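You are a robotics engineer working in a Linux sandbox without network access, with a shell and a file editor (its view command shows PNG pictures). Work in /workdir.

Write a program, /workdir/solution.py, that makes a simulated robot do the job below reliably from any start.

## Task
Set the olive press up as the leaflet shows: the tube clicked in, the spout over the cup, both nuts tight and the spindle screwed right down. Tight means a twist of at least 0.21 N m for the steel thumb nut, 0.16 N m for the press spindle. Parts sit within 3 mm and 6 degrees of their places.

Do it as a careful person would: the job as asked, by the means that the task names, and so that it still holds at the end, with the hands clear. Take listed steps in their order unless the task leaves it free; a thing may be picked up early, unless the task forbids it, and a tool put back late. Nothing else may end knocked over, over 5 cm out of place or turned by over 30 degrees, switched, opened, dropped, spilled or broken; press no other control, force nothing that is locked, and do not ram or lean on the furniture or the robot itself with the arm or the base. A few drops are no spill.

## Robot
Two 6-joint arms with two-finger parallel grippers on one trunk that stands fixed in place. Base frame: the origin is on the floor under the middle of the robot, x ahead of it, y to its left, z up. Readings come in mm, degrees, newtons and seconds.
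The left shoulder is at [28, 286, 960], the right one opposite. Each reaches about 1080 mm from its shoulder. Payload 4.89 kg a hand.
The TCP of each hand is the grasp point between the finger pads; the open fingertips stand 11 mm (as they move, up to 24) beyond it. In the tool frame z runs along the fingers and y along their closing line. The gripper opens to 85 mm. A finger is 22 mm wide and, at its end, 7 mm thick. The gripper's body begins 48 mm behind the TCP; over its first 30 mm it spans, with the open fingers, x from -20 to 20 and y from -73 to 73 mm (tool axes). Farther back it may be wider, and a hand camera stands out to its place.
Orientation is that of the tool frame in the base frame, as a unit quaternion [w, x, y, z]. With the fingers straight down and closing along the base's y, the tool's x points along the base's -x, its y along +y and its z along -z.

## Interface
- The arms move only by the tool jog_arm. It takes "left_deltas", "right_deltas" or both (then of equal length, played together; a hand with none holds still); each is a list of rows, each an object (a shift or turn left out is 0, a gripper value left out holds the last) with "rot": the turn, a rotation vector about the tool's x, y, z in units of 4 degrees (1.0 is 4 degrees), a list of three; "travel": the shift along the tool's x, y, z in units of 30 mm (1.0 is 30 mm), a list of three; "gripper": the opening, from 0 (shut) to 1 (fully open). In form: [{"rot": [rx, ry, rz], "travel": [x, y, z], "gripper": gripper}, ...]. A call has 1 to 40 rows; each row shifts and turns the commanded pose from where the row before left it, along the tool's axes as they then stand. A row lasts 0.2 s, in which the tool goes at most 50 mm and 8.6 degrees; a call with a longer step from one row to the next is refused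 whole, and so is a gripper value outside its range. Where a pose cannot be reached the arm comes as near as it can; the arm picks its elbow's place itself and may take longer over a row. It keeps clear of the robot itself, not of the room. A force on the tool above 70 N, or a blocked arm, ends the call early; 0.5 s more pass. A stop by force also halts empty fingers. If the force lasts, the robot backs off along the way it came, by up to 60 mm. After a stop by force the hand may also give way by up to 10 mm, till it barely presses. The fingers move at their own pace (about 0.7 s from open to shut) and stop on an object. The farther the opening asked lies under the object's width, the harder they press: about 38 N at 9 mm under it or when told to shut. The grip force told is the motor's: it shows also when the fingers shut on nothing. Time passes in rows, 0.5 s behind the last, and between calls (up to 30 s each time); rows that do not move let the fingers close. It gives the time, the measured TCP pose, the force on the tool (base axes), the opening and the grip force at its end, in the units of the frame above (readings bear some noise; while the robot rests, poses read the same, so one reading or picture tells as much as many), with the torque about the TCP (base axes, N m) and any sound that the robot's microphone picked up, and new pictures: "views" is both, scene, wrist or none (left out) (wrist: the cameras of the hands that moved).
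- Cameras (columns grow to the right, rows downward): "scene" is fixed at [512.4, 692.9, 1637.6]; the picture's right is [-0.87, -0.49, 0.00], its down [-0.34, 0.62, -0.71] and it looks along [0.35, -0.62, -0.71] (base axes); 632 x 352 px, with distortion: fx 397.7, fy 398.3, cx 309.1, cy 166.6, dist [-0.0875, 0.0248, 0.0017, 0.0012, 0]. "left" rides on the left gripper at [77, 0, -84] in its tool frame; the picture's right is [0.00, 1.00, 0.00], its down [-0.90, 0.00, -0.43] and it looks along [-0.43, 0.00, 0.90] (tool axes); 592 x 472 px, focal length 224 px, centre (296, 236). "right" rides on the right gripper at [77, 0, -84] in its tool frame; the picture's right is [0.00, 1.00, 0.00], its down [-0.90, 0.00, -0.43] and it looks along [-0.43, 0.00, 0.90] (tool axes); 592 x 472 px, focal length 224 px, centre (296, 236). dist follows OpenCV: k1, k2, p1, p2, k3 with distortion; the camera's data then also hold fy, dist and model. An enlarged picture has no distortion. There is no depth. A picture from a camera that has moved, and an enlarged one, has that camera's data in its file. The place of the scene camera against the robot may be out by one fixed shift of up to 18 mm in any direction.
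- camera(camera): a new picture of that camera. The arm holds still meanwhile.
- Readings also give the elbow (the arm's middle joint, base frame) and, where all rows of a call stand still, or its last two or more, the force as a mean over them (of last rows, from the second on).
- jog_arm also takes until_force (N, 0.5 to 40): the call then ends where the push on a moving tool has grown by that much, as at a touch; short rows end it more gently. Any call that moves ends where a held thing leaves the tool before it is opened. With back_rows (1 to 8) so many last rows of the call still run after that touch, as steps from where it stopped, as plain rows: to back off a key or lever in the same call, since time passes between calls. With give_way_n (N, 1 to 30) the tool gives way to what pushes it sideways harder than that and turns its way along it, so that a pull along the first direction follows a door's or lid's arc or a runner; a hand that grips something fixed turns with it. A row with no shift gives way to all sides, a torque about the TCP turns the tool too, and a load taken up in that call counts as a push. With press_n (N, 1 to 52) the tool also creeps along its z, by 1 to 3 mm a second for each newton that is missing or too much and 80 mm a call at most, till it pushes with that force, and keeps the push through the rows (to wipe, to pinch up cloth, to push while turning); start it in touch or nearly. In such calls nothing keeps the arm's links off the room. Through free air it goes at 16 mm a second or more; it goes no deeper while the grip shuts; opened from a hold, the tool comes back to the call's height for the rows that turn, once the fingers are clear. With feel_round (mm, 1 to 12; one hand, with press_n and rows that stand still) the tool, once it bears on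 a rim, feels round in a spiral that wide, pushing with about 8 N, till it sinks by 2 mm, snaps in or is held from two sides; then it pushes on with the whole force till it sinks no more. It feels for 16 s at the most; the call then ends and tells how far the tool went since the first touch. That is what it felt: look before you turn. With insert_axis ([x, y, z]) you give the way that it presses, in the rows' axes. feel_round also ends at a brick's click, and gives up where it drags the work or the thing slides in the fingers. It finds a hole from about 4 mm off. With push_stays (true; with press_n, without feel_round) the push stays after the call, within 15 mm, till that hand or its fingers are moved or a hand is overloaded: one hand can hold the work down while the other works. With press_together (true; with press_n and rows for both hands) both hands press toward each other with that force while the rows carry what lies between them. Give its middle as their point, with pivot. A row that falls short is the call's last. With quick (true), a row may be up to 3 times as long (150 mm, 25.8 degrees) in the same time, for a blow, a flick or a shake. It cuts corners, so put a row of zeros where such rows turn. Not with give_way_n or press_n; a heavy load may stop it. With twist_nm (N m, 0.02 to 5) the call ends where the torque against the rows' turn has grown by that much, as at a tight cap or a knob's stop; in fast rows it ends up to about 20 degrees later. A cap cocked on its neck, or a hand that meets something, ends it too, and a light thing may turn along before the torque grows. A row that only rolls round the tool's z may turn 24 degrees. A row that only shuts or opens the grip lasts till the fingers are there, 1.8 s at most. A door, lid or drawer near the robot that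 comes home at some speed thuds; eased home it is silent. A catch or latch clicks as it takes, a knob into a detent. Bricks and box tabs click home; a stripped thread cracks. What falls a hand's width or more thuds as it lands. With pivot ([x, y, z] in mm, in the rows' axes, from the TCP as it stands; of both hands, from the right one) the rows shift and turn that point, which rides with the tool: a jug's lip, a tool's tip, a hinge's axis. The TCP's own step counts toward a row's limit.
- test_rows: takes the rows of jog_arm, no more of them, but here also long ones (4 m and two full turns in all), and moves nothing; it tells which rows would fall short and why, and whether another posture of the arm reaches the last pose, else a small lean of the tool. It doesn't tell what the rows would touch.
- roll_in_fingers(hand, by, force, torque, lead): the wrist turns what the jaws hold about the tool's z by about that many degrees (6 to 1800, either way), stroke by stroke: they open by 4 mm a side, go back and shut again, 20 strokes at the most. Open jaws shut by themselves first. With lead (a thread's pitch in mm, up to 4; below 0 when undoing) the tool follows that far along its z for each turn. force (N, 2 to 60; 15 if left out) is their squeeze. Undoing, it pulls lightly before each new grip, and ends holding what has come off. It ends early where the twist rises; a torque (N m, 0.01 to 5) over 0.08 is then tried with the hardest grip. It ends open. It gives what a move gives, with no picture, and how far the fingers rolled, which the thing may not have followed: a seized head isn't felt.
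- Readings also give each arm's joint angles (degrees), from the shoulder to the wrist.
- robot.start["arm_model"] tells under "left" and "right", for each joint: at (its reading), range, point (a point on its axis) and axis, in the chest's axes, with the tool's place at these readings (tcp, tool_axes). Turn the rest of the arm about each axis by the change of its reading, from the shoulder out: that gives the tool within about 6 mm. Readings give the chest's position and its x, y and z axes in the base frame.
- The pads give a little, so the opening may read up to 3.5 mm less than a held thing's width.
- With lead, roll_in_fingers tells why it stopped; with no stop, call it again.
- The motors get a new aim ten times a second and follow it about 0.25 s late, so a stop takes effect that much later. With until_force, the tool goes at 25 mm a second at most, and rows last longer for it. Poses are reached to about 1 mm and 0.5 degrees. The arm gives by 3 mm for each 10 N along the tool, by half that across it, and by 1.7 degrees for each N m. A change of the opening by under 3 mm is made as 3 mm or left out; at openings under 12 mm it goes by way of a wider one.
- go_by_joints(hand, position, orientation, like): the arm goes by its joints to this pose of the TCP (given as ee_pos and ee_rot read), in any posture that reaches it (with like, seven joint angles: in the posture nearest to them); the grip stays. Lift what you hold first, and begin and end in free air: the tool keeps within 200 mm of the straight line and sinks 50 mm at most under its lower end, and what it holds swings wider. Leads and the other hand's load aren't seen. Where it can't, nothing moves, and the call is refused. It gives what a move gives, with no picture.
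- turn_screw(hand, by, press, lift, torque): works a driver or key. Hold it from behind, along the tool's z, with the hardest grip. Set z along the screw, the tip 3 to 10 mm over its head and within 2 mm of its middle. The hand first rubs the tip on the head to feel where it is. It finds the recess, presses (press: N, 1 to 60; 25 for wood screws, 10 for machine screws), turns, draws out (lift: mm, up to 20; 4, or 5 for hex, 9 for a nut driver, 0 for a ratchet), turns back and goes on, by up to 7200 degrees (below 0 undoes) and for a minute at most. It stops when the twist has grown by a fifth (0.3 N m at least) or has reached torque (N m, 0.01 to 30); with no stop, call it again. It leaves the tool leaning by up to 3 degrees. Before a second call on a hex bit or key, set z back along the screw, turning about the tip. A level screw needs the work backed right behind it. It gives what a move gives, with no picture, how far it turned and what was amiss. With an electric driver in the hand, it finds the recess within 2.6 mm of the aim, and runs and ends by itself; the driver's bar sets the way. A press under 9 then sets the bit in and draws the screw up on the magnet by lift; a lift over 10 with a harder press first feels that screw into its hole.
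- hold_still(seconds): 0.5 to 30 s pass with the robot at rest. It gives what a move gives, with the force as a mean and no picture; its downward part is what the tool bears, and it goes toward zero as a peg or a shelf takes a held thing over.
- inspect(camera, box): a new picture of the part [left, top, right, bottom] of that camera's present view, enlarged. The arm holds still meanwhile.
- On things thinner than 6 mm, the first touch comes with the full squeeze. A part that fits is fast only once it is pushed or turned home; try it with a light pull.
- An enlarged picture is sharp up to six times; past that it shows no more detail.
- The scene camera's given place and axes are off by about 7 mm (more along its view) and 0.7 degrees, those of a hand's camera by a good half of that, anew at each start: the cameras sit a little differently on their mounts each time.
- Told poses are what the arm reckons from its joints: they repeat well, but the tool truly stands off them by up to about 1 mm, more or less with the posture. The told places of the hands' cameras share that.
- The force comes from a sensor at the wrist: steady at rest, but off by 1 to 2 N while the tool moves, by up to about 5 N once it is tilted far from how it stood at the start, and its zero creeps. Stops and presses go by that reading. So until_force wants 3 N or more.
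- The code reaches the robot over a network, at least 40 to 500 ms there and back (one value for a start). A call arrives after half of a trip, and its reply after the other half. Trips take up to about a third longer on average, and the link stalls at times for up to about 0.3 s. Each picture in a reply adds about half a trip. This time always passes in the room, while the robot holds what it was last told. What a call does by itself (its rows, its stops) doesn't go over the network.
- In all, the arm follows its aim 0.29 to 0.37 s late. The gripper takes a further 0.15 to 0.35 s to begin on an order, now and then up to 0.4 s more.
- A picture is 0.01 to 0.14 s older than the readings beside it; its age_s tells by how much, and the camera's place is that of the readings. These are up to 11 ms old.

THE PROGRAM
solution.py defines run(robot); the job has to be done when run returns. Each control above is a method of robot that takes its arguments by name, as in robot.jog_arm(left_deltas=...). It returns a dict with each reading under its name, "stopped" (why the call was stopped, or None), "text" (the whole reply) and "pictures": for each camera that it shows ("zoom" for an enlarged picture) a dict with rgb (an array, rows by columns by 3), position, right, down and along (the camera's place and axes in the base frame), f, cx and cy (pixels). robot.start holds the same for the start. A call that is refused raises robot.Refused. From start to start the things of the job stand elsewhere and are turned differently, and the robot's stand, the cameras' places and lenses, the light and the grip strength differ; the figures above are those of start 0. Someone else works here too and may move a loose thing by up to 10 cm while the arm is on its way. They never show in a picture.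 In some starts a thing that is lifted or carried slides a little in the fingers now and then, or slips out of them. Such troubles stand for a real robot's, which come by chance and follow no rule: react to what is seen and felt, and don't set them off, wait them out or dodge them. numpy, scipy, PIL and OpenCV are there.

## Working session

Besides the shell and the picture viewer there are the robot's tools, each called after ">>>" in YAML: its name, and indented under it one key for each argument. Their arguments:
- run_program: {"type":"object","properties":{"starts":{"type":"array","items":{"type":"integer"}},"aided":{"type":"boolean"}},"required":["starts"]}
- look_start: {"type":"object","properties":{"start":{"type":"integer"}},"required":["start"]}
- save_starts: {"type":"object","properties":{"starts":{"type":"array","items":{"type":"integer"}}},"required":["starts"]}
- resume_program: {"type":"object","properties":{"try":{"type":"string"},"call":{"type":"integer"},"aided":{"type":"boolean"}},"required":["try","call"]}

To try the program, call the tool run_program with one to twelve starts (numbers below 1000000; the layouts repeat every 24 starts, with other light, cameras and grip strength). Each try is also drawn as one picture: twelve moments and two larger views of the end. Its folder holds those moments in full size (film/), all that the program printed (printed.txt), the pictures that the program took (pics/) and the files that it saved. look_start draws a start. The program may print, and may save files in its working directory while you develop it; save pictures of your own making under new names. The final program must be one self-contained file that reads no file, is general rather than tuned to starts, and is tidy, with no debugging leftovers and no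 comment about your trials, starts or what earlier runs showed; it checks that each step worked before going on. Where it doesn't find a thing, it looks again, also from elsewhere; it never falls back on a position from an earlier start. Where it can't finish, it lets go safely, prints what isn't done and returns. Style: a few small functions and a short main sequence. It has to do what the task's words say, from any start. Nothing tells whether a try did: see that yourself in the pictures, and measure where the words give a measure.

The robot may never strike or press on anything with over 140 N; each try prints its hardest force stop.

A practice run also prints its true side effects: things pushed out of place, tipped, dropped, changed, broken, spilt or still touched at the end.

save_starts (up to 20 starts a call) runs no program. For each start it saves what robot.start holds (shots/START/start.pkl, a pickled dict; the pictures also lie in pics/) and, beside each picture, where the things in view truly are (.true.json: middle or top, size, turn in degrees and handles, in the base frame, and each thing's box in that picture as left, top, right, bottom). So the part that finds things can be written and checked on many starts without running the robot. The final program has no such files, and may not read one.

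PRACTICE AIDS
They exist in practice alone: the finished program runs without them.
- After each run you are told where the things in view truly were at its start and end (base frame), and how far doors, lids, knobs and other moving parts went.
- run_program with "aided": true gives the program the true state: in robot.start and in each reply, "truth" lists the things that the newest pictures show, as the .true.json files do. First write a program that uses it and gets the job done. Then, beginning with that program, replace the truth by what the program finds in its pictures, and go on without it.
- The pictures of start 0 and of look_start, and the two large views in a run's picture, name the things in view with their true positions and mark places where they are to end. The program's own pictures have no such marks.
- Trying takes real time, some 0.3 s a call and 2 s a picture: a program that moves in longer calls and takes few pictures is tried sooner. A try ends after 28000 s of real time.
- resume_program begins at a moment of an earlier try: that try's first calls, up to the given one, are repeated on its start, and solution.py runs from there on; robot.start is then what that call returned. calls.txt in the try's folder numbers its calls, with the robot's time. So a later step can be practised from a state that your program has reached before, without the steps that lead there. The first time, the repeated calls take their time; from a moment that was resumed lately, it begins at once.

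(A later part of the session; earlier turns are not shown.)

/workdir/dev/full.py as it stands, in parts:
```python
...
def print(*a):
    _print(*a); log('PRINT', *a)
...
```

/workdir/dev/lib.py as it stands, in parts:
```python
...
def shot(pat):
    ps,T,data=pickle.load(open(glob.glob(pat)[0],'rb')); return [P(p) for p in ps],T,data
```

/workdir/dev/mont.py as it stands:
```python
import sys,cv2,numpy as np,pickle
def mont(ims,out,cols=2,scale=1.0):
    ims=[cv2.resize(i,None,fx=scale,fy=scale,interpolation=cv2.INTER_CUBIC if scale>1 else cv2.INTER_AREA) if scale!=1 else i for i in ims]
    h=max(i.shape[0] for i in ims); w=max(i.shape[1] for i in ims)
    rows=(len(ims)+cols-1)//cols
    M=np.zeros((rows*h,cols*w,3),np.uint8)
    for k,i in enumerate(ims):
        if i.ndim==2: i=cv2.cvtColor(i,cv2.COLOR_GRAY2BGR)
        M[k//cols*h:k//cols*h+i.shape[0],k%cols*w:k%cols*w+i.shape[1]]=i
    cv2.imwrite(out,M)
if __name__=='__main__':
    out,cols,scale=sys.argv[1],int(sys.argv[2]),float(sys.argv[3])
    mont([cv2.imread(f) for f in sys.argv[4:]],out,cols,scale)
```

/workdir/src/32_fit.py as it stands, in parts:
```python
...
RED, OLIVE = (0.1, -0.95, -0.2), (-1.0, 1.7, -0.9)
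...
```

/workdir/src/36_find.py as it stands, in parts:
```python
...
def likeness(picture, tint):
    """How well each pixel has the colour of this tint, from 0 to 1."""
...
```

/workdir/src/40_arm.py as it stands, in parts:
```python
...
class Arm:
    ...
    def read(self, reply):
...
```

```bash
cd /workdir; for s in 48 55 59 60 62 68 71; do echo "== $s"; grep -E "sits mat|STATE .mat" runs/034_start$s/log.txt | head -4 | cut -c1-170; done; for s in 57 58 67; do echo "=== $s"; grep -E "TROUBLE|STATE|stray|round|closer|seen|plan |grip|left the tool" runs/034_start$s/log.txt | sed -n '/3tube/,$p' | cut -c1-250 | head -52; done
```

```text
== 48
[242 528s] sits mat [-1.75 -0.46 -0.16  0.05 -0.02 -0.  ] 0.84 [(868, -49, 819, -29, 0)]
[242 528s] STATE 4mat
[290 633s] sits mat [ 1.23  0.55 10.4  -0.04  0.1  -0.  ] 0.39 [(869, -50, 829, -34, 0)]
[347 768s] sits mat [-0.16 -0.47 10.33  0.22 -0.36 -0.  ] 0.72 [(869, -50, 829, -34, 0), (869, -50, 839, 97, 180)]
== 55
[227 473s] sits mat [-1.73 -2.04  0.    0.13 -0.09 -0.  ] 0.75 [(869, -100, 819, -8, 0)]
[227 473s] STATE 4mat
[278 576s] sits mat [ 5.   -0.65  8.58  0.07  0.13  0.  ] 0.37 [(870, -100, 829, 94, 180)]
[368 775s] sits mat [-1.61 -1.33 10.98  0.31 -0.04 -0.  ] 0.60 [(869, -100, 839, -5, 0), (870, -100, 829, 94, 180)]
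== 59
[226 423s] sits mat [-1.82 -2.48 -0.34  0.15  0.    0.  ] 0.79 [(869, 0, 819, 1, 0)]
[226 423s] STATE 4mat
[273 516s] sits mat [ 2.87 -0.68  9.73  0.05  0.24  0.  ] 0.40 [(869, 0, 829, -5, 0)]
[363 701s] sits mat [-1.71 -2.18 11.13  0.41 -0.08 -0.  ] 0.70 [(869, 0, 829, -5, 0), (869, 0, 839, -5, 0)]
== 60
[212 386s] sits mat [-0.88 -1.51 -0.55  0.04  0.09  0.  ] 0.72 [(869, 0, 819, -26, 0)]
[212 386s] STATE 4mat
[255 463s] sits mat [10.43 -0.8   4.72 -0.   -0.22  0.  ] 0.38 [(869, 0, 829, -5, 0)]
[330 608s] sits mat [-1.41 -1.34 10.    0.25 -0.77 -0.  ] 0.71 [(868, 0, 839, -7, 0), (869, 0, 829, -5, 0)]
== 62
[217 407s] sits mat [-1.34 -1.29 -0.86  0.15 -0.04 -0.  ] 0.80 [(869, 50, 819, -31, 0)]
[217 407s] STATE 4mat
[266 500s] sits mat [11.15  1.05  4.29 -0.01 -0.15  0.  ] 0.39 [(869, 50, 829, -5, 0)]
[361 691s] sits mat [-1.91 -0.15 10.7   0.37 -0.12 -0.  ] 0.66 [(868, 51, 829, -5, 0), (868, 51, 839, 96, 180)]
== 68
[226 431s] sits mat [-1.53 -0.89 -0.04 -0.1   0.08 -0.  ] 0.84 [(869, -50, 819, 99, 180)]
[226 431s] STATE 4mat
[273 524s] sits mat [10.91 -0.91  4.66 -0.01 -0.18  0.  ] 0.40 [(870, -49, 829, -6, 0)]
[366 719s] sits mat [-1.41 -0.29 10.39  0.2  -0.6  -0.  ] 0.73 [(869, -50, 839, -5, 0), (870, -49, 829, -6, 0)]
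== 71
[224 392s] sits mat [-1.6  -2.36 -0.29  0.09  0.04  0.  ] 0.82 [(869, 50, 819, -27, 0)]
[224 392s] STATE 4mat
[270 471s] sits mat [ 0.25 -0.28 10.49 -0.06  0.09 -0.  ] 0.38 [(868, 51, 829, 92, 180)]
[347 613s] sits mat [-2.05 -1.21 11.    0.28 -0.4  -0.  ] 0.68 [(868, 51, 829, 92, 180), (868, 51, 839, 52, 180)]
=== 57
[158 297s] STATE 3tube
[184 328s] round right nut [ 748. -395.] 1.00; nut [ 670. -398.] 0.86; mat [ 941. -381.] 0.77; mat [ 938. -329.] 0.76; mat [ 930. -225.] 0.61; mat [ 933. -277.] 0.60; block [ 730. -268.] 0.53; spindle [ 840. -559.] 0.51; disc [ 946. -431.] 0.48; stan
[185 328s] closer mat [ 941.92 -380.17  807.  ] 0.86595666
[185 328s] plan mat right plan_move 67.24 [-10.  52.  59. -20. -78. -10.] [  9.  47.  91.  48. -69.  90.]
[191 348s] seen mat [ 0.36 -0.3   2.29  0.01  0.01  0.  ] 0.9372449
[198 359s] grip mat 10.00 [0.3 4.1 1.1]
[199 361s]    TEXT stopped in row 4 (right hand): the held thing left the tool; the commanded pose is now the measured one
[199 361s] PRINT Mishap: the right arm did not get through (stopped in row 4 (right hand): the held thing left the tool; the commanded pose is now the measured one).
[199 361s] TROUBLE the right arm did not get through (stopped in row 4 (right hand): the held thing left the tool; the commanded pose is now the measured one) []
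[201 364s] STATE stray201
[211 383s] round right nut [ 747. -395.] 0.83; mat [ 939. -328.] 0.83; mat [ 943. -381.] 0.78; nut [ 669. -398.] 0.75; mat [ 935. -276.] 0.61; mat [ 929. -223.] 0.60; block [ 729. -269.] 0.57; spindle [ 840. -559.] 0.51; disc [ 947. -432.] 0.50; stan
[215 396s] round left beam [1017.  304.] 0.88; spindle [829. 615.] 0.18;
[225 418s] stray mat 15 [ 942.82 -380.88  807.  ] -> [ 941.86 -379.15  806.85] [-0.09  1.   -0.  ] 0.71 [(927, -224, 808, 5, 90), (932, -276, 808, 5, 90), (937, -328, 808, 5, 90), (942, -380, 806, 5, 90)]
[225 418s] plan mat right plan_move 66.43 [-10.  56.  49. -32. -80. -11.] [  9.  47.  91.  48. -69. -90.]
[232 440s] grip mat 10.00 [0.2 3.5 2. ]
[259 489s] STATE 4mat
[265 495s] round right nut [ 747. -395.] 0.97; mat [ 938. -328.] 0.84; nut [ 670. -398.] 0.83; mat [ 929. -223.] 0.69; block [ 729. -269.] 0.56; mat [ 933. -277.] 0.55; spindle [ 840. -559.] 0.50; disc [ 946. -432.] 0.50; stand [ 750. -462.] 1.00;
[266 495s] closer mat [ 938.35 -328.28  807.  ] 0.90601474
[266 495s] plan mat right plan_move 67.20 [ -6.  52.  59. -19. -82.  -7.] [  9.  47.  91.  48. -69. -90.]
[272 516s] seen mat [ 0.12  0.1  -2.17 -0.46  0.54 -0.  ] 0.8890843
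[276 523s] grip mat 10.00 [0.7 4.5 1.1]
[302 567s] STATE 5mat
[308 574s] round right nut [ 747. -395.] 0.90; nut [ 669. -398.] 0.82; mat [ 935. -276.] 0.67; mat [ 929. -223.] 0.57; block [ 729. -269.] 0.54; spindle [ 840. -559.] 0.51; disc [ 945. -432.] 0.48; stand [ 750. -462.] 0.98;
[309 574s] closer disc [ 947.5  -431.81  807.  ] 0.54038304
[309 574s] plan disc right plan_move 77.40 [-15.  53.  57. -21. -75. -13.] [  9.  47.  91.  48. -69. -90.]
[315 594s] seen disc [ 1.24  1.04 -2.39 -0.12  0.15 -0.  ] 0.43595904
[319 602s] grip disc 4.00 [0.7 3.7 1.1]
[348 652s] STATE 6disc
[355 659s] round right nut [ 747. -395.] 0.97; nut [ 670. -398.] 0.88; mat [ 935. -276.] 0.69; mat [ 929. -223.] 0.59; spindle [ 839. -559.] 0.56; block [ 729. -269.] 0.54; stand [ 750. -462.] 0.99;
[356 659s] closer mat [ 934.02 -275.69  807.  ] 0.6075421
[356 659s] plan mat right plan_move 50.23 [ -1.  47.  81.  18. -85.  -2.] [ 14.  47.  91.  48. -84.  90.]
[362 679s] seen mat [ 1.08  0.39 -1.89 -0.37  1.01 -0.  ] 0.87879324
[366 686s] grip mat 10.00 [-0.3  5.2  0.9]
[395 736s] STATE 7mat
[401 742s] round right nut [ 748. -395.] 0.88; nut [ 669. -398.] 0.85; mat [ 930. -223.] 0.65; block [ 729. -269.] 0.56; spindle [ 840. -559.] 0.53; stand [ 750. -462.] 0.98;
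[402 742s] closer mat [ 928.78 -224.06  807.  ] 0.645649
[402 742s] plan mat right plan_move 64.46 [  4.  48.  80.  18. -89.  -0.] [ 14.  46.  91.  47. -84. -90.]
[408 766s] seen mat [-1.32 -0.48 -2.34 -0.5   1.38 -0.01] 0.8174557
[415 778s] grip mat 10.00 [-0.4  5.2  1. ]
[437 809s] TROUBLE the mat would not go into its place [(856, -93, 908, -79, 1), (869, -52, 819, -1, 0), (869, -52, 829, -4, 0), (869, -51, 843, 75, 180)]
[456 843s] STATE stray456
[466 861s] round right nut [ 748. -395.] 1.00; nut [ 670. -398.] 0.76; mat [ 919. -218.] 0.68; block [ 729. -269.] 0.59; spindle [ 840. -559.] 0.56; stand [ 750. -462.] 1.00;
[470 874s] round left beam [1018.  304.] 0.92; spindle [937. 612.] 0.20;
[480 895s] stray mat 15 [ 919.21 -218.23  807.  ] -> [ 918.88 -216.97  806.49] [ 0.14 -0.99 -0.01] 0.76 [(869, -52, 819, -1, 0), (869, -52, 829, -4, 0), (869, -51, 843, 75, 180), (919, -218, 806, -172, 90)]
[480 895s] plan mat right plan_move 65.08 [  3.  48.  72.   1. -86.  -2.] [ 14.  46.  91.  47. -84.  90.]
[491 922s] grip mat 10.00 [0.1 4.9 1.2]
[517 967s] STATE 8mat
[523 973s] round right nut [ 748. -395.] 1.00; nut [ 670. -398.] 0.75; block [ 729. -269.] 0.57; spindle [ 841. -559.] 0.48; stand [ 751. -462.] 1.00;
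[524 973s] closer block [ 729.23 -268.64  740.  ] 0.7364508
[524 973s] plan block right plan_move 101.47 [  2.  38. 103. 156.  90.   2.] [ 16.  53.  53. 121.  89.  -4.]
[528 985s] seen block [-1.18  1.16  0.   -0.    0.   -0.  ] 0.8826748
[535 996s] grip block 45.60 [-0.8  1.4  2.1]
=== 58
[157 287s] STATE 3tube
[184 319s] round right nut [ 785. -368.] 0.96; spindle [ 781. -499.] 0.90; mat [ 917. -432.] 0.80; mat [ 930. -382.] 0.70; nut [ 667. -493.] 0.68; mat [ 909. -485.] 0.62; mat [ 940. -331.] 0.61; block [ 657. -329.] 0.48; disc [ 896. -535.] 0.44;
[185 319s] closer mat [ 919.88 -433.75  807.  ] 0.84376746
[185 319s] plan mat right plan_move 67.74 [-10.  55.  49. -36. -91.   1.] [  4.  45.  94.  50. -63.  90.]
[191 337s] seen mat [ 0.04 -0.05  0.06  0.32  0.27  0.  ] 0.9273317
[194 342s] grip mat 9.90 [-0.1  2.2  3.7]
[224 393s] STATE 4mat
[230 399s] round right nut [ 784. -368.] 1.00; spindle [ 781. -499.] 0.89; mat [ 930. -382.] 0.74; nut [ 666. -492.] 0.74; mat [ 908. -485.] 0.73; block [ 657. -329.] 0.62; mat [ 938. -331.] 0.54; disc [ 898. -535.] 0.32; stand [ 996. -322.] 0.50;
[231 399s] closer mat [ 929.53 -382.93  807.  ] 0.60102236
[231 399s] plan mat right plan_move 68.57 [ -4.  47.  82.  19. -96.   2.] [  4.  45.  94.  50. -63. -90.]
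[237 418s] seen mat [-0.53 -0.19 -0.43 -0.09  0.25 -0.  ] 0.9134503
[244 429s] grip mat 9.90 [0.9 3.7 6. ]
[246 434s]    TEXT stopped in row 15 (right hand): the held thing left the tool; the commanded pose is now the measured one
[246 434s] PRINT Mishap: the right arm did not get through (stopped in row 15 (right hand): the held thing left the tool; the commanded pose is now the measured one).
[246 434s] TROUBLE the right arm did not get through (stopped in row 15 (right hand): the held thing left the tool; the commanded pose is now the measured one) []
[246 434s] STATE stray246
[256 452s] round right nut [ 777. -369.] 0.93; spindle [ 781. -499.] 0.90; mat [ 825. -303.] 0.74; mat [ 846. -352.] 0.73; mat [ 876. -454.] 0.68; nut [ 667. -492.] 0.60; block [ 657. -328.] 0.56; disc [ 896. -499.] 0.47;
[260 464s] round left beam [973. 231.] 0.86; spindle [939. 561.] 0.17;
[270 483s] stray mat 15 [ 824.99 -303.31  807.  ] -> [ 824.12 -304.68  808.42] [-0.35  0.94  0.  ] 0.75 [(824, -304, 808, 20, 90), (847, -350, 808, -160, 90), (869, -101, 819, 56, 180), (874, -452, 808, 20, 90)]
[270 483s] plan mat right plan_move 66.47 [ -7.  49.  60. -43. -76. -24.] [  4.  45.  94.  50. -63. -90.]
[281 510s] grip mat 9.90 [0.3 1.9 1.7]
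[307 553s] STATE 5mat
[313 559s] round right spindle [ 782. -499.] 0.87; nut [ 777. -368.] 0.72; mat [ 848. -352.] 0.68; nut [ 666. -493.] 0.63; mat [ 878. -454.] 0.55; block [ 657. -329.] 0.54; disc [ 896. -500.] 0.38; stand [ 950. -435.] 0.16;
[314 559s] closer disc [ 895.86 -500.37  807.01] 0.6145752
[314 559s] plan disc right plan_move 67.06 [-24.  58.  46. -45. -63. -37.] [  4.  45.  94.  50. -63. -90.]
[320 577s] seen disc [-0.23 -0.28 -0.72 -0.02  0.02 -0.  ] 0.622049
[327 588s] grip disc 4.20 [-0.1  1.7  2.5]
[353 634s] STATE 6disc
[360 641s] round right spindle [ 781. -499.] 0.92; nut [ 778. -369.] 0.87; mat [ 847. -352.] 0.72; mat [ 877. -454.] 0.69; nut [ 667. -493.] 0.68; block [ 657. -329.] 0.53;
[361 641s] closer mat [ 847.01 -351.13  807.  ] 0.7922265
[361 641s] plan mat right plan_move 55.85 [-11.  53.  52. -49. -75. -27.] [  9.  45.  95.  50. -79. -90.]
[367 660s] seen mat [ 0.38  0.65 -0.32  0.15 -0.09 -0.  ] 0.8484358
[372 668s] grip mat 9.90 [-0.1  1.8  1.6]
[374 674s]    TEXT stopped in row 21 (right hand): the held thing left the tool; the commanded pose is now the measured one
[374 674s] PRINT Mishap: the right arm did not get through (stopped in row 21 (right hand): the held thing left the tool; the commanded pose is now the measured one).
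[374 674s] TROUBLE the right arm did not get through (stopped in row 21 (right hand): the held thing left the tool; the commanded pose is now the measured one) []
[374 674s] STATE stray374
[384 693s] round right spindle [ 781. -499.] 0.79; nut [ 666. -492.] 0.74; block [ 657. -329.] 0.39; mat [ 998. -355.] 0.34; mat [1010. -246.] 0.31; nut [ 770. -371.] 0.31;
[388 705s] round left beam [973. 230.] 0.85;
[398 725s] stray mat 15 [ 998.15 -354.65  807.  ] -> [1003.57 -355.14  799.89] [-0.49  0.87 -0.06] 0.89 [(869, -101, 819, 56, 180), (869, -101, 829, 9, 0), (1003, -355, 800, -157, 87), (1036, -226, 800, 47, 90)]
[398 725s] plan mat right plan_move 51.86 [-15.  65.  40. -24. -55. -29.] [  9.  45.  95.  50. -79. -90.]
[407 748s] grip mat 9.90 [1.1 3.3 2.7]
[434 793s] STATE 7mat
[442 801s] round right spindle [ 781. -499.] 0.84; nut [ 666. -493.] 0.70; nut [ 770. -372.] 0.35; block [ 657. -329.] 0.32; mat [1011. -247.] 0.30; stand [ 838. -486.] 0.33;
[443 801s] closer mat [1010.48 -245.91  807.  ] 0.13684799
[447 813s] round left beam [972. 230.] 0.87; spindle [937. 561.] 0.17;
[451 824s] round right nut [ 667. -492.] 0.61; spindle [ 781. -500.] 0.51; block [ 657. -329.] 0.35; nut [ 769. -373.] 0.34; stand [ 869. -492.] 0.24;
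[455 835s] round left beam [972. 230.] 0.81;
[459 844s] round right nut [ 666. -492.] 0.80; block [ 656. -329.] 0.70; mat [1010. -252.] 0.60; spindle [ 780. -497.] 0.35; nut [ 837. -283.] 0.25; stand [ 890. -478.] 0.36;
[460 844s] closer mat [1011.09 -251.94  807.  ] 0.6562702
[460 844s] plan mat right plan_move 44.64 [-13.  78.  21. -28. -35. -31.] [  9.  44.  95.  49. -79. -90.]
[467 863s] seen mat [ 0.69  0.25  0.33  0.16 -0.45 -0.  ] 0.38809633
=== 67
[164 332s] STATE 3tube
[189 364s] round right nut [ 806. -408.] 1.00; nut [ 675. -492.] 0.79; spindle [ 765. -565.] 0.79; block [ 703. -339.] 0.35; stand [ 764. -523.] 0.90;
[193 378s] round left beam [917. 221.] 0.79; spindle [829. 560.] 0.17; nut [992. 122.] 0.16;
[197 391s] round right nut [ 806. -407.] 0.93; nut [ 676. -491.] 0.79; block [ 703. -338.] 0.39; stand [ 764. -522.] 0.93;
[201 402s] round left beam [917. 221.] 0.88; nut [990. 125.] 0.19; nut [996.  79.] 0.16;
[205 412s] round right nut [ 676. -492.] 1.00; nut [ 806. -408.] 0.90; block [ 702. -339.] 0.69; spindle [ 763. -566.] 0.55; mat [ 606. -564.] 0.18;
[206 412s] closer mat [ 605.38 -564.16  807.  ] 0.21912844
[210 426s] round left beam [917. 221.] 0.94; nut [1009.   65.] 0.16;
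[210 426s] TROUBLE the mat was not found [(936, -462, 806, -12, 90), (946, -411, 806, -12, 90), (957, -360, 806, -12, 90), (967, -309, 806, -12, 90)]
[214 438s] round right nut [ 806. -408.] 1.00; nut [ 675. -492.] 0.90; spindle [ 765. -565.] 0.81; block [ 703. -339.] 0.38; stand [ 764. -523.] 0.91;
[218 451s] round left beam [917. 221.] 0.79; nut [991. 143.] 0.16; spindle [939. 561.] 0.15;
[222 465s] round right nut [ 806. -406.] 1.00; nut [ 676. -491.] 0.82; block [ 703. -338.] 0.40; spindle [ 959. -304.] 0.15; stand [ 764. -522.] 0.95;
[226 476s] round left beam [917. 221.] 0.88; nut [989. 124.] 0.19;
[230 485s] round right nut [ 675. -492.] 1.00; nut [ 806. -407.] 0.93; block [ 702. -339.] 0.63; spindle [ 763. -566.] 0.48; mat [ 607. -534.] 0.20; stand [ 764. -523.] 0.71;
[231 485s] closer mat [ 605.46 -533.8   807.  ] 0.21254334
[235 499s] round left beam [917. 221.] 0.95; spindle [870. 553.] 0.20;
[235 499s] TROUBLE the mat was not found [(936, -462, 806, -12, 90), (946, -411, 806, -12, 90), (957, -360, 806, -12, 90), (967, -309, 806, -12, 90)]
[239 512s] round right nut [ 806. -408.] 0.99; nut [ 676. -492.] 0.87; spindle [ 765. -565.] 0.79; block [ 703. -339.] 0.33; stand [ 764. -523.] 0.90;
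[243 527s] round left beam [917. 221.] 0.79; spindle [938. 561.] 0.20;
[247 543s] round right nut [ 806. -406.] 1.00; nut [ 676. -491.] 0.81; block [ 703. -338.] 0.29; mat [ 993. -313.] 0.16; stand [ 764. -522.] 0.96;
[248 543s] closer mat [ 992.98 -312.57  807.  ] 0.23758541
[252 554s] round left beam [917. 221.] 0.87; nut [990. 141.] 0.16;
[256 564s] round right nut [ 676. -492.] 0.99; nut [ 805. -408.] 0.95; block [ 703. -340.] 0.67; spindle [ 764. -566.] 0.57; mat [ 607. -564.] 0.18;
[257 564s] closer mat [ 605.76 -563.89  807.  ] 0.20803787
[261 578s] round left beam [917. 221.] 0.95; spindle [874. 552.] 0.17; nut [1010.   65.] 0.16;
[261 578s] TROUBLE the mat was not found [(936, -462, 806, -12, 90), (946, -411, 806, -12, 90), (957, -360, 806, -12, 90), (967, -309, 806, -12, 90)]
[265 591s] round right nut [ 806. -408.] 1.00; nut [ 676. -492.] 0.92; spindle [ 765. -565.] 0.83; block [ 703. -339.] 0.35; stand [ 764. -523.] 0.92;
[269 604s] round left beam [917. 221.] 0.79; spindle [940. 561.] 0.25; nut [990. 143.] 0.19;
[273 618s] round right nut [ 806. -406.] 1.00; nut [ 676. -490.] 0.86; block [ 703. -338.] 0.35; stand [ 764. -522.] 0.94;
[277 628s] round left beam [917. 221.] 0.89; nut [1002.  116.] 0.16;
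[281 639s] round right nut [ 675. -492.] 0.99; nut [ 805. -408.] 0.97; block [ 702. -340.] 0.67; spindle [ 764. -566.] 0.60; mat [ 606. -570.] 0.18; stand [ 940. -540.] 0.48;
[282 639s] closer mat [ 605.39 -569.9   807.  ] 0.21248747
[286 652s] round left beam [918. 221.] 0.95; nut [990. 119.] 0.24; spindle [873. 552.] 0.18;
[286 652s] TROUBLE the mat was not found [(936, -462, 806, -12, 90), (946, -411, 806, -12, 90), (957, -360, 806, -12, 90), (967, -309, 806, -12, 90)]
[290 666s] round right nut [ 806. -407.] 1.00; nut [ 676. -491.] 1.00; spindle [ 765. -564.] 0.79; block [ 703. -338.] 0.35; stand [ 764. -523.] 0.92;
[294 679s] round left beam [917. 221.] 0.76; spindle [938. 561.] 0.19; nut [992. 121.] 0.15;
[298 695s] round right nut [ 806. -407.] 0.97; nut [ 676. -491.] 0.83; block [ 703. -339.] 0.40; spindle [ 951. -353.] 0.16; mat [ 853. -238.] 0.15; stand [ 764. -523.] 0.94;
[299 695s] closer mat [ 852.92 -237.82  807.  ] 0.12507977
[303 706s] round left beam [917. 221.] 0.90; nut [989. 127.] 0.16; nut [1013.  148.] 0.16;
[307 716s] round right nut [ 676. -492.] 0.99; nut [ 806. -408.] 0.86; block [ 702. -339.] 0.60; spindle [ 764. -566.] 0.60; mat [ 606. -552.] 0.18; stand [ 941. -541.] 0.52;
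[308 716s] closer mat [ 605.68 -552.06  807.  ] 0.22036877
[312 728s] round left beam [918. 221.] 0.96; spindle [871. 553.] 0.17;
[312 728s] TROUBLE the mat was not found [(936, -462, 806, -12, 90), (946, -411, 806, -12, 90), (957, -360, 806, -12, 90), (967, -309, 806, -12, 90)]
[316 741s] round right nut [ 805. -407.] 1.00; nut [ 675. -492.] 0.90; spindle [ 765. -565.] 0.88; block [ 703. -339.] 0.40; stand [ 764. -523.] 0.90;
[320 755s] round left beam [917. 221.] 0.80; spindle [940. 561.] 0.17;
[324 768s] round right nut [ 806. -407.] 1.00; nut [ 676. -491.] 0.83; block [ 703. -338.] 0.34; mat [ 853. -238.] 0.18; stand [ 764. -522.] 0.96;
[325 768s] closer mat [ 852.96 -237.7   807.  ] 0.12924965
[329 780s] round left beam [917. 221.] 0.86; nut [1003.  118.] 0.15;
[333 790s] round right nut [ 676. -492.] 0.99; nut [ 806. -408.] 0.96; block [ 702. -339.] 0.70; spindle [ 764. -566.] 0.56; mat [ 607. -555.] 0.18; stand [ 764. -523.] 0.70;
[334 790s] closer mat [ 605.65 -555.04  807.  ] 0.20470442
[338 805s] round left beam [917. 221.] 0.96; spindle [868. 553.] 0.17;
[338 805s] TROUBLE the mat was not found [(936, -462, 806, -12, 90), (946, -411, 806, -12, 90), (957, -360, 806, -12, 90), (967, -309, 806, -12, 90)]
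```

```bash
cd /workdir && sed -n '/^\[244 /,/^\[256 /p' runs/034_start58/log.txt | cut -c1-200; sed -n '/^\[372 /,/^\[384 /p' runs/034_start58/log.txt | cut -c1-200; ls runs/034_start58/ | head -80 | tr '\n' ' '; python3 - <<'EOF'
import sys,glob,cv2
sys.path.insert(0,'dev')
from mont import mont
d='runs/034_start58/'
fs=[d+'f0230_round.jpg',d+'f0237_look_mat.jpg',d+'f0256_round.jpg',d+'f0360_round.jpg',d+'f0384_round.jpg',sorted(glob.glob('runs/034_start67/f*_round.jpg'))[6]]
print(fs)
mont([cv2.imread(f) for f in fs],'/tmp/a.png',3)
EOF
```

```text
[244 429s] grip mat 9.90 [0.9 3.7 6. ]
[246 434s]    TEXT stopped in row 15 (right hand): the held thing left the tool; the commanded pose is now the measured one
[246 434s]    at [ 755.5 -341.3  889.8] [2.2, 4.0, 4.7] 0.00
[246 434s] PRINT Mishap: the right arm did not get through (stopped in row 15 (right hand): the held thing left the tool; the commanded pose is now the measured one).
[246 434s] TROUBLE the right arm did not get through (stopped in row 15 (right hand): the held thing left the tool; the commanded pose is now the measured one) []
[246 434s] STATE stray246
[256 452s] round right nut [ 777. -369.] 0.93; spindle [ 781. -499.] 0.90; mat [ 825. -303.] 0.74; mat [ 846. -352.] 0.73; mat [ 876. -454.] 0.68; nut [ 667. -492.] 0.60; block [ 657. -328.] 0.56; dis
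[372 668s] grip mat 9.90 [-0.1  1.8  1.6]
[374 674s]    TEXT stopped in row 21 (right hand): the held thing left the tool; the commanded pose is now the measured one
[374 674s]    at [ 726.3 -201.   901.9] [1.9, 4.2, 3.8] 0.00
[374 674s] PRINT Mishap: the right arm did not get through (stopped in row 21 (right hand): the held thing left the tool; the commanded pose is now the measured one).
[374 674s] TROUBLE the right arm did not get through (stopped in row 21 (right hand): the held thing left the tool; the commanded pose is now the measured one) []
[374 674s] STATE stray374
[384 693s] round right spindle [ 781. -499.] 0.79; nut [ 666. -492.] 0.74; block [ 657. -329.] 0.39; mat [ 998. -355.] 0.34; mat [1010. -246.] 0.31; nut [ 770. -371.] 0.31;
calls.txt f0031_round.jpg f0031_round.pkl f0035_round.jpg f0035_round.pkl f0042_round.jpg f0042_round.pkl f0043_look_cup.jpg f0043_look_cup.pkl f0047_look_cup.jpg f0047_look_cup.pkl f0057_hold_cup.jpg f0057_hold_cup.pkl f0072_seat_cup.jpg f0072_seat_cup.pkl f0078_round.jpg f0078_round.pkl f0079_look_pan.jpg f0079_look_pan.pkl f0083_look_pan.jpg f0083_look_pan.pkl f0095_hold_pan.jpg f0095_hold_pan.pkl f0112_seat_pan.jpg f0112_seat_pan.pkl f0119_round.jpg f0119_round.pkl f0120_look_tube.jpg f0120_look_tube.pkl f0124_look_tube.jpg f0124_look_tube.pkl f0135_hold_tube.jpg f0135_hold_tube.pkl f0157_seat_tube.jpg f0157_seat_tube.pkl f0160_seat_tube.jpg f0160_seat_tube.pkl f0178_seat_tube.jpg f0178_seat_tube.pkl f0184_round.jpg f0184_round.pkl f0185_look_mat.jpg f0185_look_mat.pkl f0191_look_mat.jpg f0191_look_mat.pkl f0200_hold_mat.jpg f0200_hold_mat.pkl f0224_seat_mat.jpg f0224_seat_mat.pkl f0230_round.jpg f0230_round.pkl f0231_look_mat.jpg f0231_look_mat.pkl f0237_look_mat.jpg f0237_look_mat.pkl f0246_watch_mat.pkl f0256_round.jpg f0256_round.pkl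 f0260_round.jpg f0260_round.pkl f0270_examine_mat.jpg f0270_examine_mat.pkl f0286_hold_mat.jpg f0286_hold_mat.pkl f0307_seat_mat.jpg f0307_seat_mat.pkl f0313_round.jpg f0313_round.pkl f0314_look_disc.jpg f0314_look_disc.pkl f0320_look_disc.jpg f0320_look_disc.pkl f0332_hold_disc.jpg f0332_hold_disc.pkl f0353_seat_disc.jpg f0353_seat_disc.pkl f0360_round.jpg f0360_round.pkl f0361_look_mat.jpg f0361_look_mat.pkl ['runs/034_start58/f0230_round.jpg', 'runs/034_start58/f0237_look_mat.jpg', 'runs/034_start58/f0256_round.jpg', 'runs/034_start58/f0360_round.jpg', 'runs/034_start58/f0384_round.jpg', 'runs/034_start67/f0193_round.jpg']
```

View /tmp/a.png

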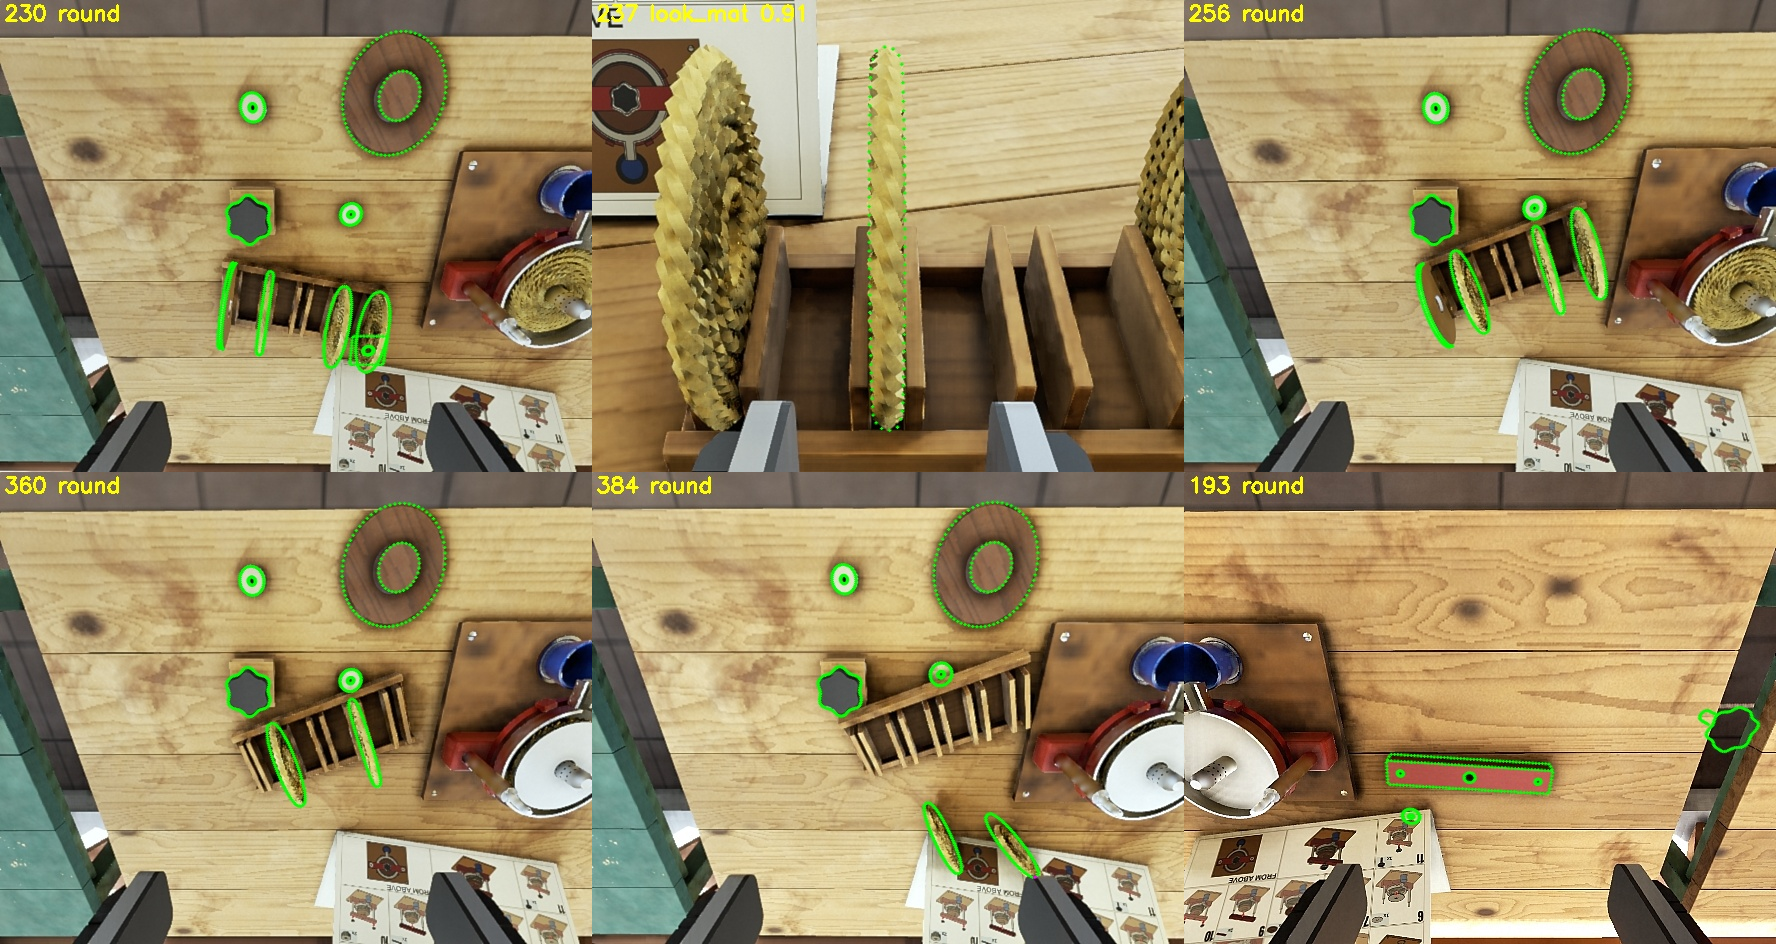

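```bash
cd /workdir && sed -n '238,247p' runs/034_start58/calls.txt; cat > dev/peek.py <<'EOF'
def run(robot):
    s = robot.start
    print(s['right_ee_pos'], s['right_ee_rot'], s['right_force'], s['right_moment'], s['right_opening'], s['right_grasp_force'])
    for cam, box in (('scene', None), ('right', None), ('left', None)):
        r = robot.camera(camera=cam)
        print(cam, [(t['name'][-4:], t['centre'], t['yaw'], t['tilt']) for t in r.get('truth', []) if t['name'].endswith(('mat', 'rack', 'disc'))])
EOF
cp dev/peek.py solution.py
```

```text
238 418.9 s jog_arm
239 420.3 s jog_arm
240 421.8 s jog_arm
241 423.2 s jog_arm
242 424.7 s jog_arm
243 427.4 s jog_arm
244 428.8 s jog_arm
245 430.3 s jog_arm
246 433.9 s jog_arm
247 436.4 s jog_arm
```

>>> resume_program:
  try: "034_start58"
  call: 245
  aided: true

```text
start 58: the program ran to its end; ended at 431 s after 3 calls; force stops 0; side effects: press mat2 is still touched; picture: runs/035_start58/film.png
truly, at the start (base frame, mm): blue tasting cup middle [839.0, 324.0, 763.0], turned 126.0 degrees; spouted oil pan middle [735.0, 153.0, 752.0], turned -80.0 degrees; woven press mat middle [939.0, -331.0, 806.0], turned -11.0 degrees; woven press mat middle [930.0, -383.0, 806.0], turned -11.0 degrees; steel press disc middle [901.0, -536.0, 806.0], turned -11.0 degrees; woven press mat middle [920.0, -434.0, 806.0], turned -11.0 degrees; woven press mat middle [910.0, -485.0, 806.0], turned -11.0 degrees; wooden pressure block middle [656.0, -328.0, 758.0], turned 35.0 degrees; red cross beam middle [972.0, 232.0, 752.0], turned 99.0 degrees; centre tube middle [762.0, 424.0, 751.0], turned 75.0 degrees; steel thumb nut middle [665.0, -491.0, 748.0], turned -102.0 degrees; steel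 thumb nut middle [784.0, -367.0, 748.0], turned 3.0 degrees; press spindle middle [779.0, -498.0, 781.0], turned -90.0 degrees
truly, at the end (base frame, mm): blue tasting cup middle [754.0, -101.0, 777.0], turned 127.0 degrees; spouted oil pan middle [856.0, -100.0, 822.0], turned -90.0 degrees; woven press mat middle [939.0, -331.0, 808.0], turned -11.0 degrees; woven press mat middle [926.0, -382.0, 825.0], turned -11.0 degrees; steel press disc middle [901.0, -536.0, 808.0], turned -11.0 degrees; woven press mat middle [869.0, -101.0, 819.0], turned 56.0 degrees; woven press mat middle [910.0, -485.0, 806.0], turned -11.0 degrees; wooden pressure block middle [656.0, -328.0, 758.0], turned 35.0 degrees; red cross beam middle [972.0, 232.0, 752.0], turned 99.0 degrees; centre tube middle [871.0, -100.0, 845.0], turned 146.0 degrees; steel thumb nut middle [665.0, -491.0, 748.0], turned -102.0 degrees; steel thumb nut middle [784.0, -367.0, 748.0], turned 3.0 degrees; press spindle middle [779.0, -498.0, 781.0], turned -90.0 degrees; mat rack middle [920.0, -434.0, 761.0], turned -101.0 degrees; spindle block middle [779.0, -498.0, 755.0], turned -90.0 degrees; leaflet middle [1163.0, -181.0, 873.0], turned -101.0 degrees
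[869.9, -371.5, 874.3] [0.056, 0.816, -0.074, 0.571] [0.7, 3.9, 4.9] [-0.05, 0.68, -0.52] 9.9 37.2
scene [(' mat', [939.0, -331.0, 808.0], -11.0, 90), (' mat', [925.0, -382.0, 825.0], -11.0, 90), ('disc', [901.0, -536.0, 808.0], -11.0, 90), (' mat', [869.0, -101.0, 819.0], 56.0, 180), (' mat', [910.0, -485.0, 806.0], -11.0, 90), ('rack', [920.0, -434.0, 761.0], -101.0, 0)]
right [(' mat', [939.0, -331.0, 808.0], -11.0, 90), (' mat', [925.0, -382.0, 825.0], -11.0, 90), ('disc', [901.0, -536.0, 808.0], -11.0, 90), (' mat', [869.0, -101.0, 819.0], 56.0, 180), (' mat', [910.0, -485.0, 806.0], -11.0, 90), ('rack', [920.0, -434.0, 761.0], -101.0, 0)]
left [(' mat', [939.0, -331.0, 808.0], -11.0, 90), (' mat', [926.0, -382.0, 825.0], -11.0, 90), ('disc', [901.0, -536.0, 808.0], -11.0, 90), (' mat', [869.0, -101.0, 819.0], 56.0, 180), (' mat', [910.0, -485.0, 806.0], -11.0, 90), ('rack', [920.0, -434.0, 761.0], -101.0, 0)]
```

```bash
cd /workdir && grep -E "spindle" runs/034_start57/log.txt | grep -E "closer|seen|TROUBLE|plan|hold" | cut -c1-200; grep -E "hold mat|hold disc" runs/034_start*/log.txt | awk '{print substr($1,10,7),$4,$5,$6,$7,$8}' | tr -d '[' | awk '{printf "%s %s %s,%s; ", substr($1,6),substr($2,1,1),$3,$5} END {print ""}' | cut -c1-2500; grep -B6 -m1 TROUBLE runs/034_start48/log.txt | cut -c1-200; python3 - <<'EOF'
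exec(open('/workdir/dev/lib.py').read())
ims=[]
for f in ['runs/034_start67/f0189_round','runs/034_start67/f0205_round']:
    ps,T,d=shot(f+'.pkl'); ims+= [cv2.imread(f+'.jpg'),(likeness(ps[0],OLIVE)*255).astype(np.uint8)]
ims+=[cv2.imread(f) for f in sorted(glob.glob('runs/034_start57/f*look_spindle.jpg'))[:2]]
mont(ims,'/tmp/a.png',3)
EOF
```

```text
[914 1813s] closer spindle [ 844.87 -524.68  747.5 ] 0.532732
[914 1813s] plan spindle right plan_shift 107.88 [-20.  48.  98. 186.  95. -20.] [ -3.  42.  92. 150.  89. -93.]
[918 1823s] seen spindle [-0.17  0.46 -1.46 -0.57  0.69 27.53] 0.46121916
[918 1823s] TROUBLE the spindle is no longer where it was [(840, -559, 757, -8, 74)]
[925 1833s] closer spindle [ 845.17 -524.72  747.5 ] 0.53437793
[925 1833s] plan spindle right plan_shift 107.88 [-20.  48.  98. 185.  95. -19.] [ -3.  42.  92. 150.  89. -93.]
[929 1843s] seen spindle [-0.7  -0.21 -1.55 -0.59  0.7  27.79] 0.50448066
[929 1843s] TROUBLE the spindle is no longer where it was [(840, -559, 757, -8, 74)]
[936 1853s] closer spindle [ 845.19 -524.67  747.5 ] 0.55473155
[936 1853s] plan spindle right plan_shift 107.88 [-20.  48.  98. 186.  95. -20.] [ -3.  42.  92. 150.  89. -93.]
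[940 1863s] seen spindle [-0.52 -0.03 -1.39 -0.5   0.6  26.34] 0.5413318
[940 1863s] TROUBLE the spindle is no longer where it was [(840, -559, 757, -8, 74)]
[947 1872s] closer spindle [ 843.51 -524.18  747.5 ] 0.5259943
[947 1872s] plan spindle right plan_move 103.56 [-34.  62.  55.  93.  50.  52.] [ 18.  47.  59. 132.  99.  17.]
[951 1883s] seen spindle [-0.43  1.43 -1.75  1.29 -0.03 -3.42] 0.9031032
[959 1899s] hold spindle [-1.28  0.57  0.07 -0.52 -0.41 -0.54] 0.80
48 m 2.91,4.14; 48 m 2.31,6.09; 48 m -3.72,3.38; 48 m -3.31,1.86; 55 m 0.83,1.29; 55 m -2.,1.71; 55 m 1.11,1.41; 55 m -0.5,1.18; 55 m 0.18,-0.01; 55 m -0.,0.17; 55 m 0.07,-0.36; 55 m -0.08,0.23; 55 m -0.28,0.14; 55 m 1.46,0.94; 55 m 0.17,0.26; 55 m 0.34,0.04; 55 m -0.36,0.13; 55 m 0.02,-0.25; 55 m -0.18,-0.03; 55 m -1.25,0.66; 55 m 0.98,0.36; 55 m 0.,-0.05; 55 m 0.12,-0.22; 55 m -0.3,0.15; 55 m 0.22,-0.43; 55 m -1.8,0.82; 55 m 0.54,0.15; 57 m 1.68,0.13; 57 m 0.94,-0.67; 57 d 0.4,-0.71; 57 m -2.29,-2.62; 57 m 7.49,2.58; 57 m -30.51,-28.28; 57 m -0.37,0.12; 58 m -1.07,1.25; 58 m -2.09,1.62; 58 d -1.64,0.57; 58 m -0.46,0.13; 59 m -0.96,1.25; 59 m -1.17,1.25; 59 m -2.04,0.97; 59 m -0.76,-0.05; 59 m 0.4,-0.24; 59 m -0.19,0.22; 59 m 0.02,0.2; 59 m 0.4,-0.22; 59 m -0.35,-0.1; 59 m -0.28,1.11; 59 m -0.37,-0.06; 59 m -0.14,-0.58; 59 m -0.23,0.52; 59 m 0.58,-0.09; 59 m -0.17,0.08; 59 m -1.64,1.08; 59 m -0.04,-0.37; 59 m 0.21,-0.31; 59 m -0.13,-0.; 59 m 0.06,0.1; 59 m 0.25,0.15; 60 m -2.49,-0.49; 60 m -1.83,1.6; 60 m -6.88,0.84; 60 m -2.72,1.01; 62 m -3.01,0.93; 62 m -1.72,1.7; 62 m 1.5,1.92; 62 m -1.13,2.11; 63 m 0.92,2.01; 63 m 0.71,1.26; 63 m 0.78,0.76; 63 m 1.06,1.46; 63 m -0.13,-0.14; 63 m -0.02,-0.05; 63 m 0.01,0.14; 63 m -0.1,-0.32; 63 m -0.23,0.23; 63 m 1.46,0.31; 63 m -0.04,-0.32; 63 m -0.19,0.32; 63 m -0.01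,0.04; 63 m 0.18,-0.21; 63 m -0.3,0.34; 63 m 1.15,0.18; 63 m -0.2,0.04; 63 m -0.,0.17; 63 m 0.17,0.13; 63 m -0.18,-0.15; 63 m -0.03,0.18; 63 m 0.94,-0.33; 63 m -0.07,0.29; 63 m -0.47,-0.25; 63 m 0.05,-0.1; 63 m 0.26,0.2; 63 m -0.26,0.; 63 m 0.45,0.9; 63 m 0.27,0.02; 63 m -0.05,0.13; 63 m 0.05,-0.34; 63 m 0.16,0.24; 63 m -0.3,-0.; 65 m -4.95,1.77; 65 m -2.59,0.75; 65 m -1.04,0.48; 65 m -1.69,0.98; 65 m -0.15,-0.29; 65 m -0.1,0.16; 65 m -0.34,0.02; 65 m 0.22,0.09; 65 m -0.27,-0.15; 68 m 0.67,1.21; 68 m -2.97,0.71; 68 m -2.03,0.7; 68 m -2.69,1.13; 71 m -0.89,2.54; 71 m 0.67,1.5; 71 m 2.89,0.51; 71 m -0.28,1.19; 
[35 91s] round right spindle [ 726. -472.] 0.90; mat [ 898. -349.] 0.73; nut [ 721. -400.] 0.71; mat [ 883. -398.] 0.71; nut [ 655. -435.] 0.66; mat [ 911. -299.] 0.55; mat [ 925. -249.] 0.39; block [
[42 113s] round left beam [1030.  297.] 0.91; pan [834. 233.] 0.58; cup [898. 396.] 0.51; tube [692. 248.] 0.44; spindle [940. 613.] 0.20;
[43 113s] closer cup [898.48 396.23 740.  ] 0.71704733
[43 113s] plan cup left plan_move 109.31 [ -8.  59.  53. 112.  90.   2.] [ 25.  58.  53. 111.  90.  15.]
[47 132s] seen cup [-0.07 -0.31  0.    0.    0.    0.  ] 0.78147906
[52 143s] PRINT Mishap: the fingers missed the cup.
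[52 143s] TROUBLE the fingers missed the cup [(855, 469, 763, -112, 0)]
```

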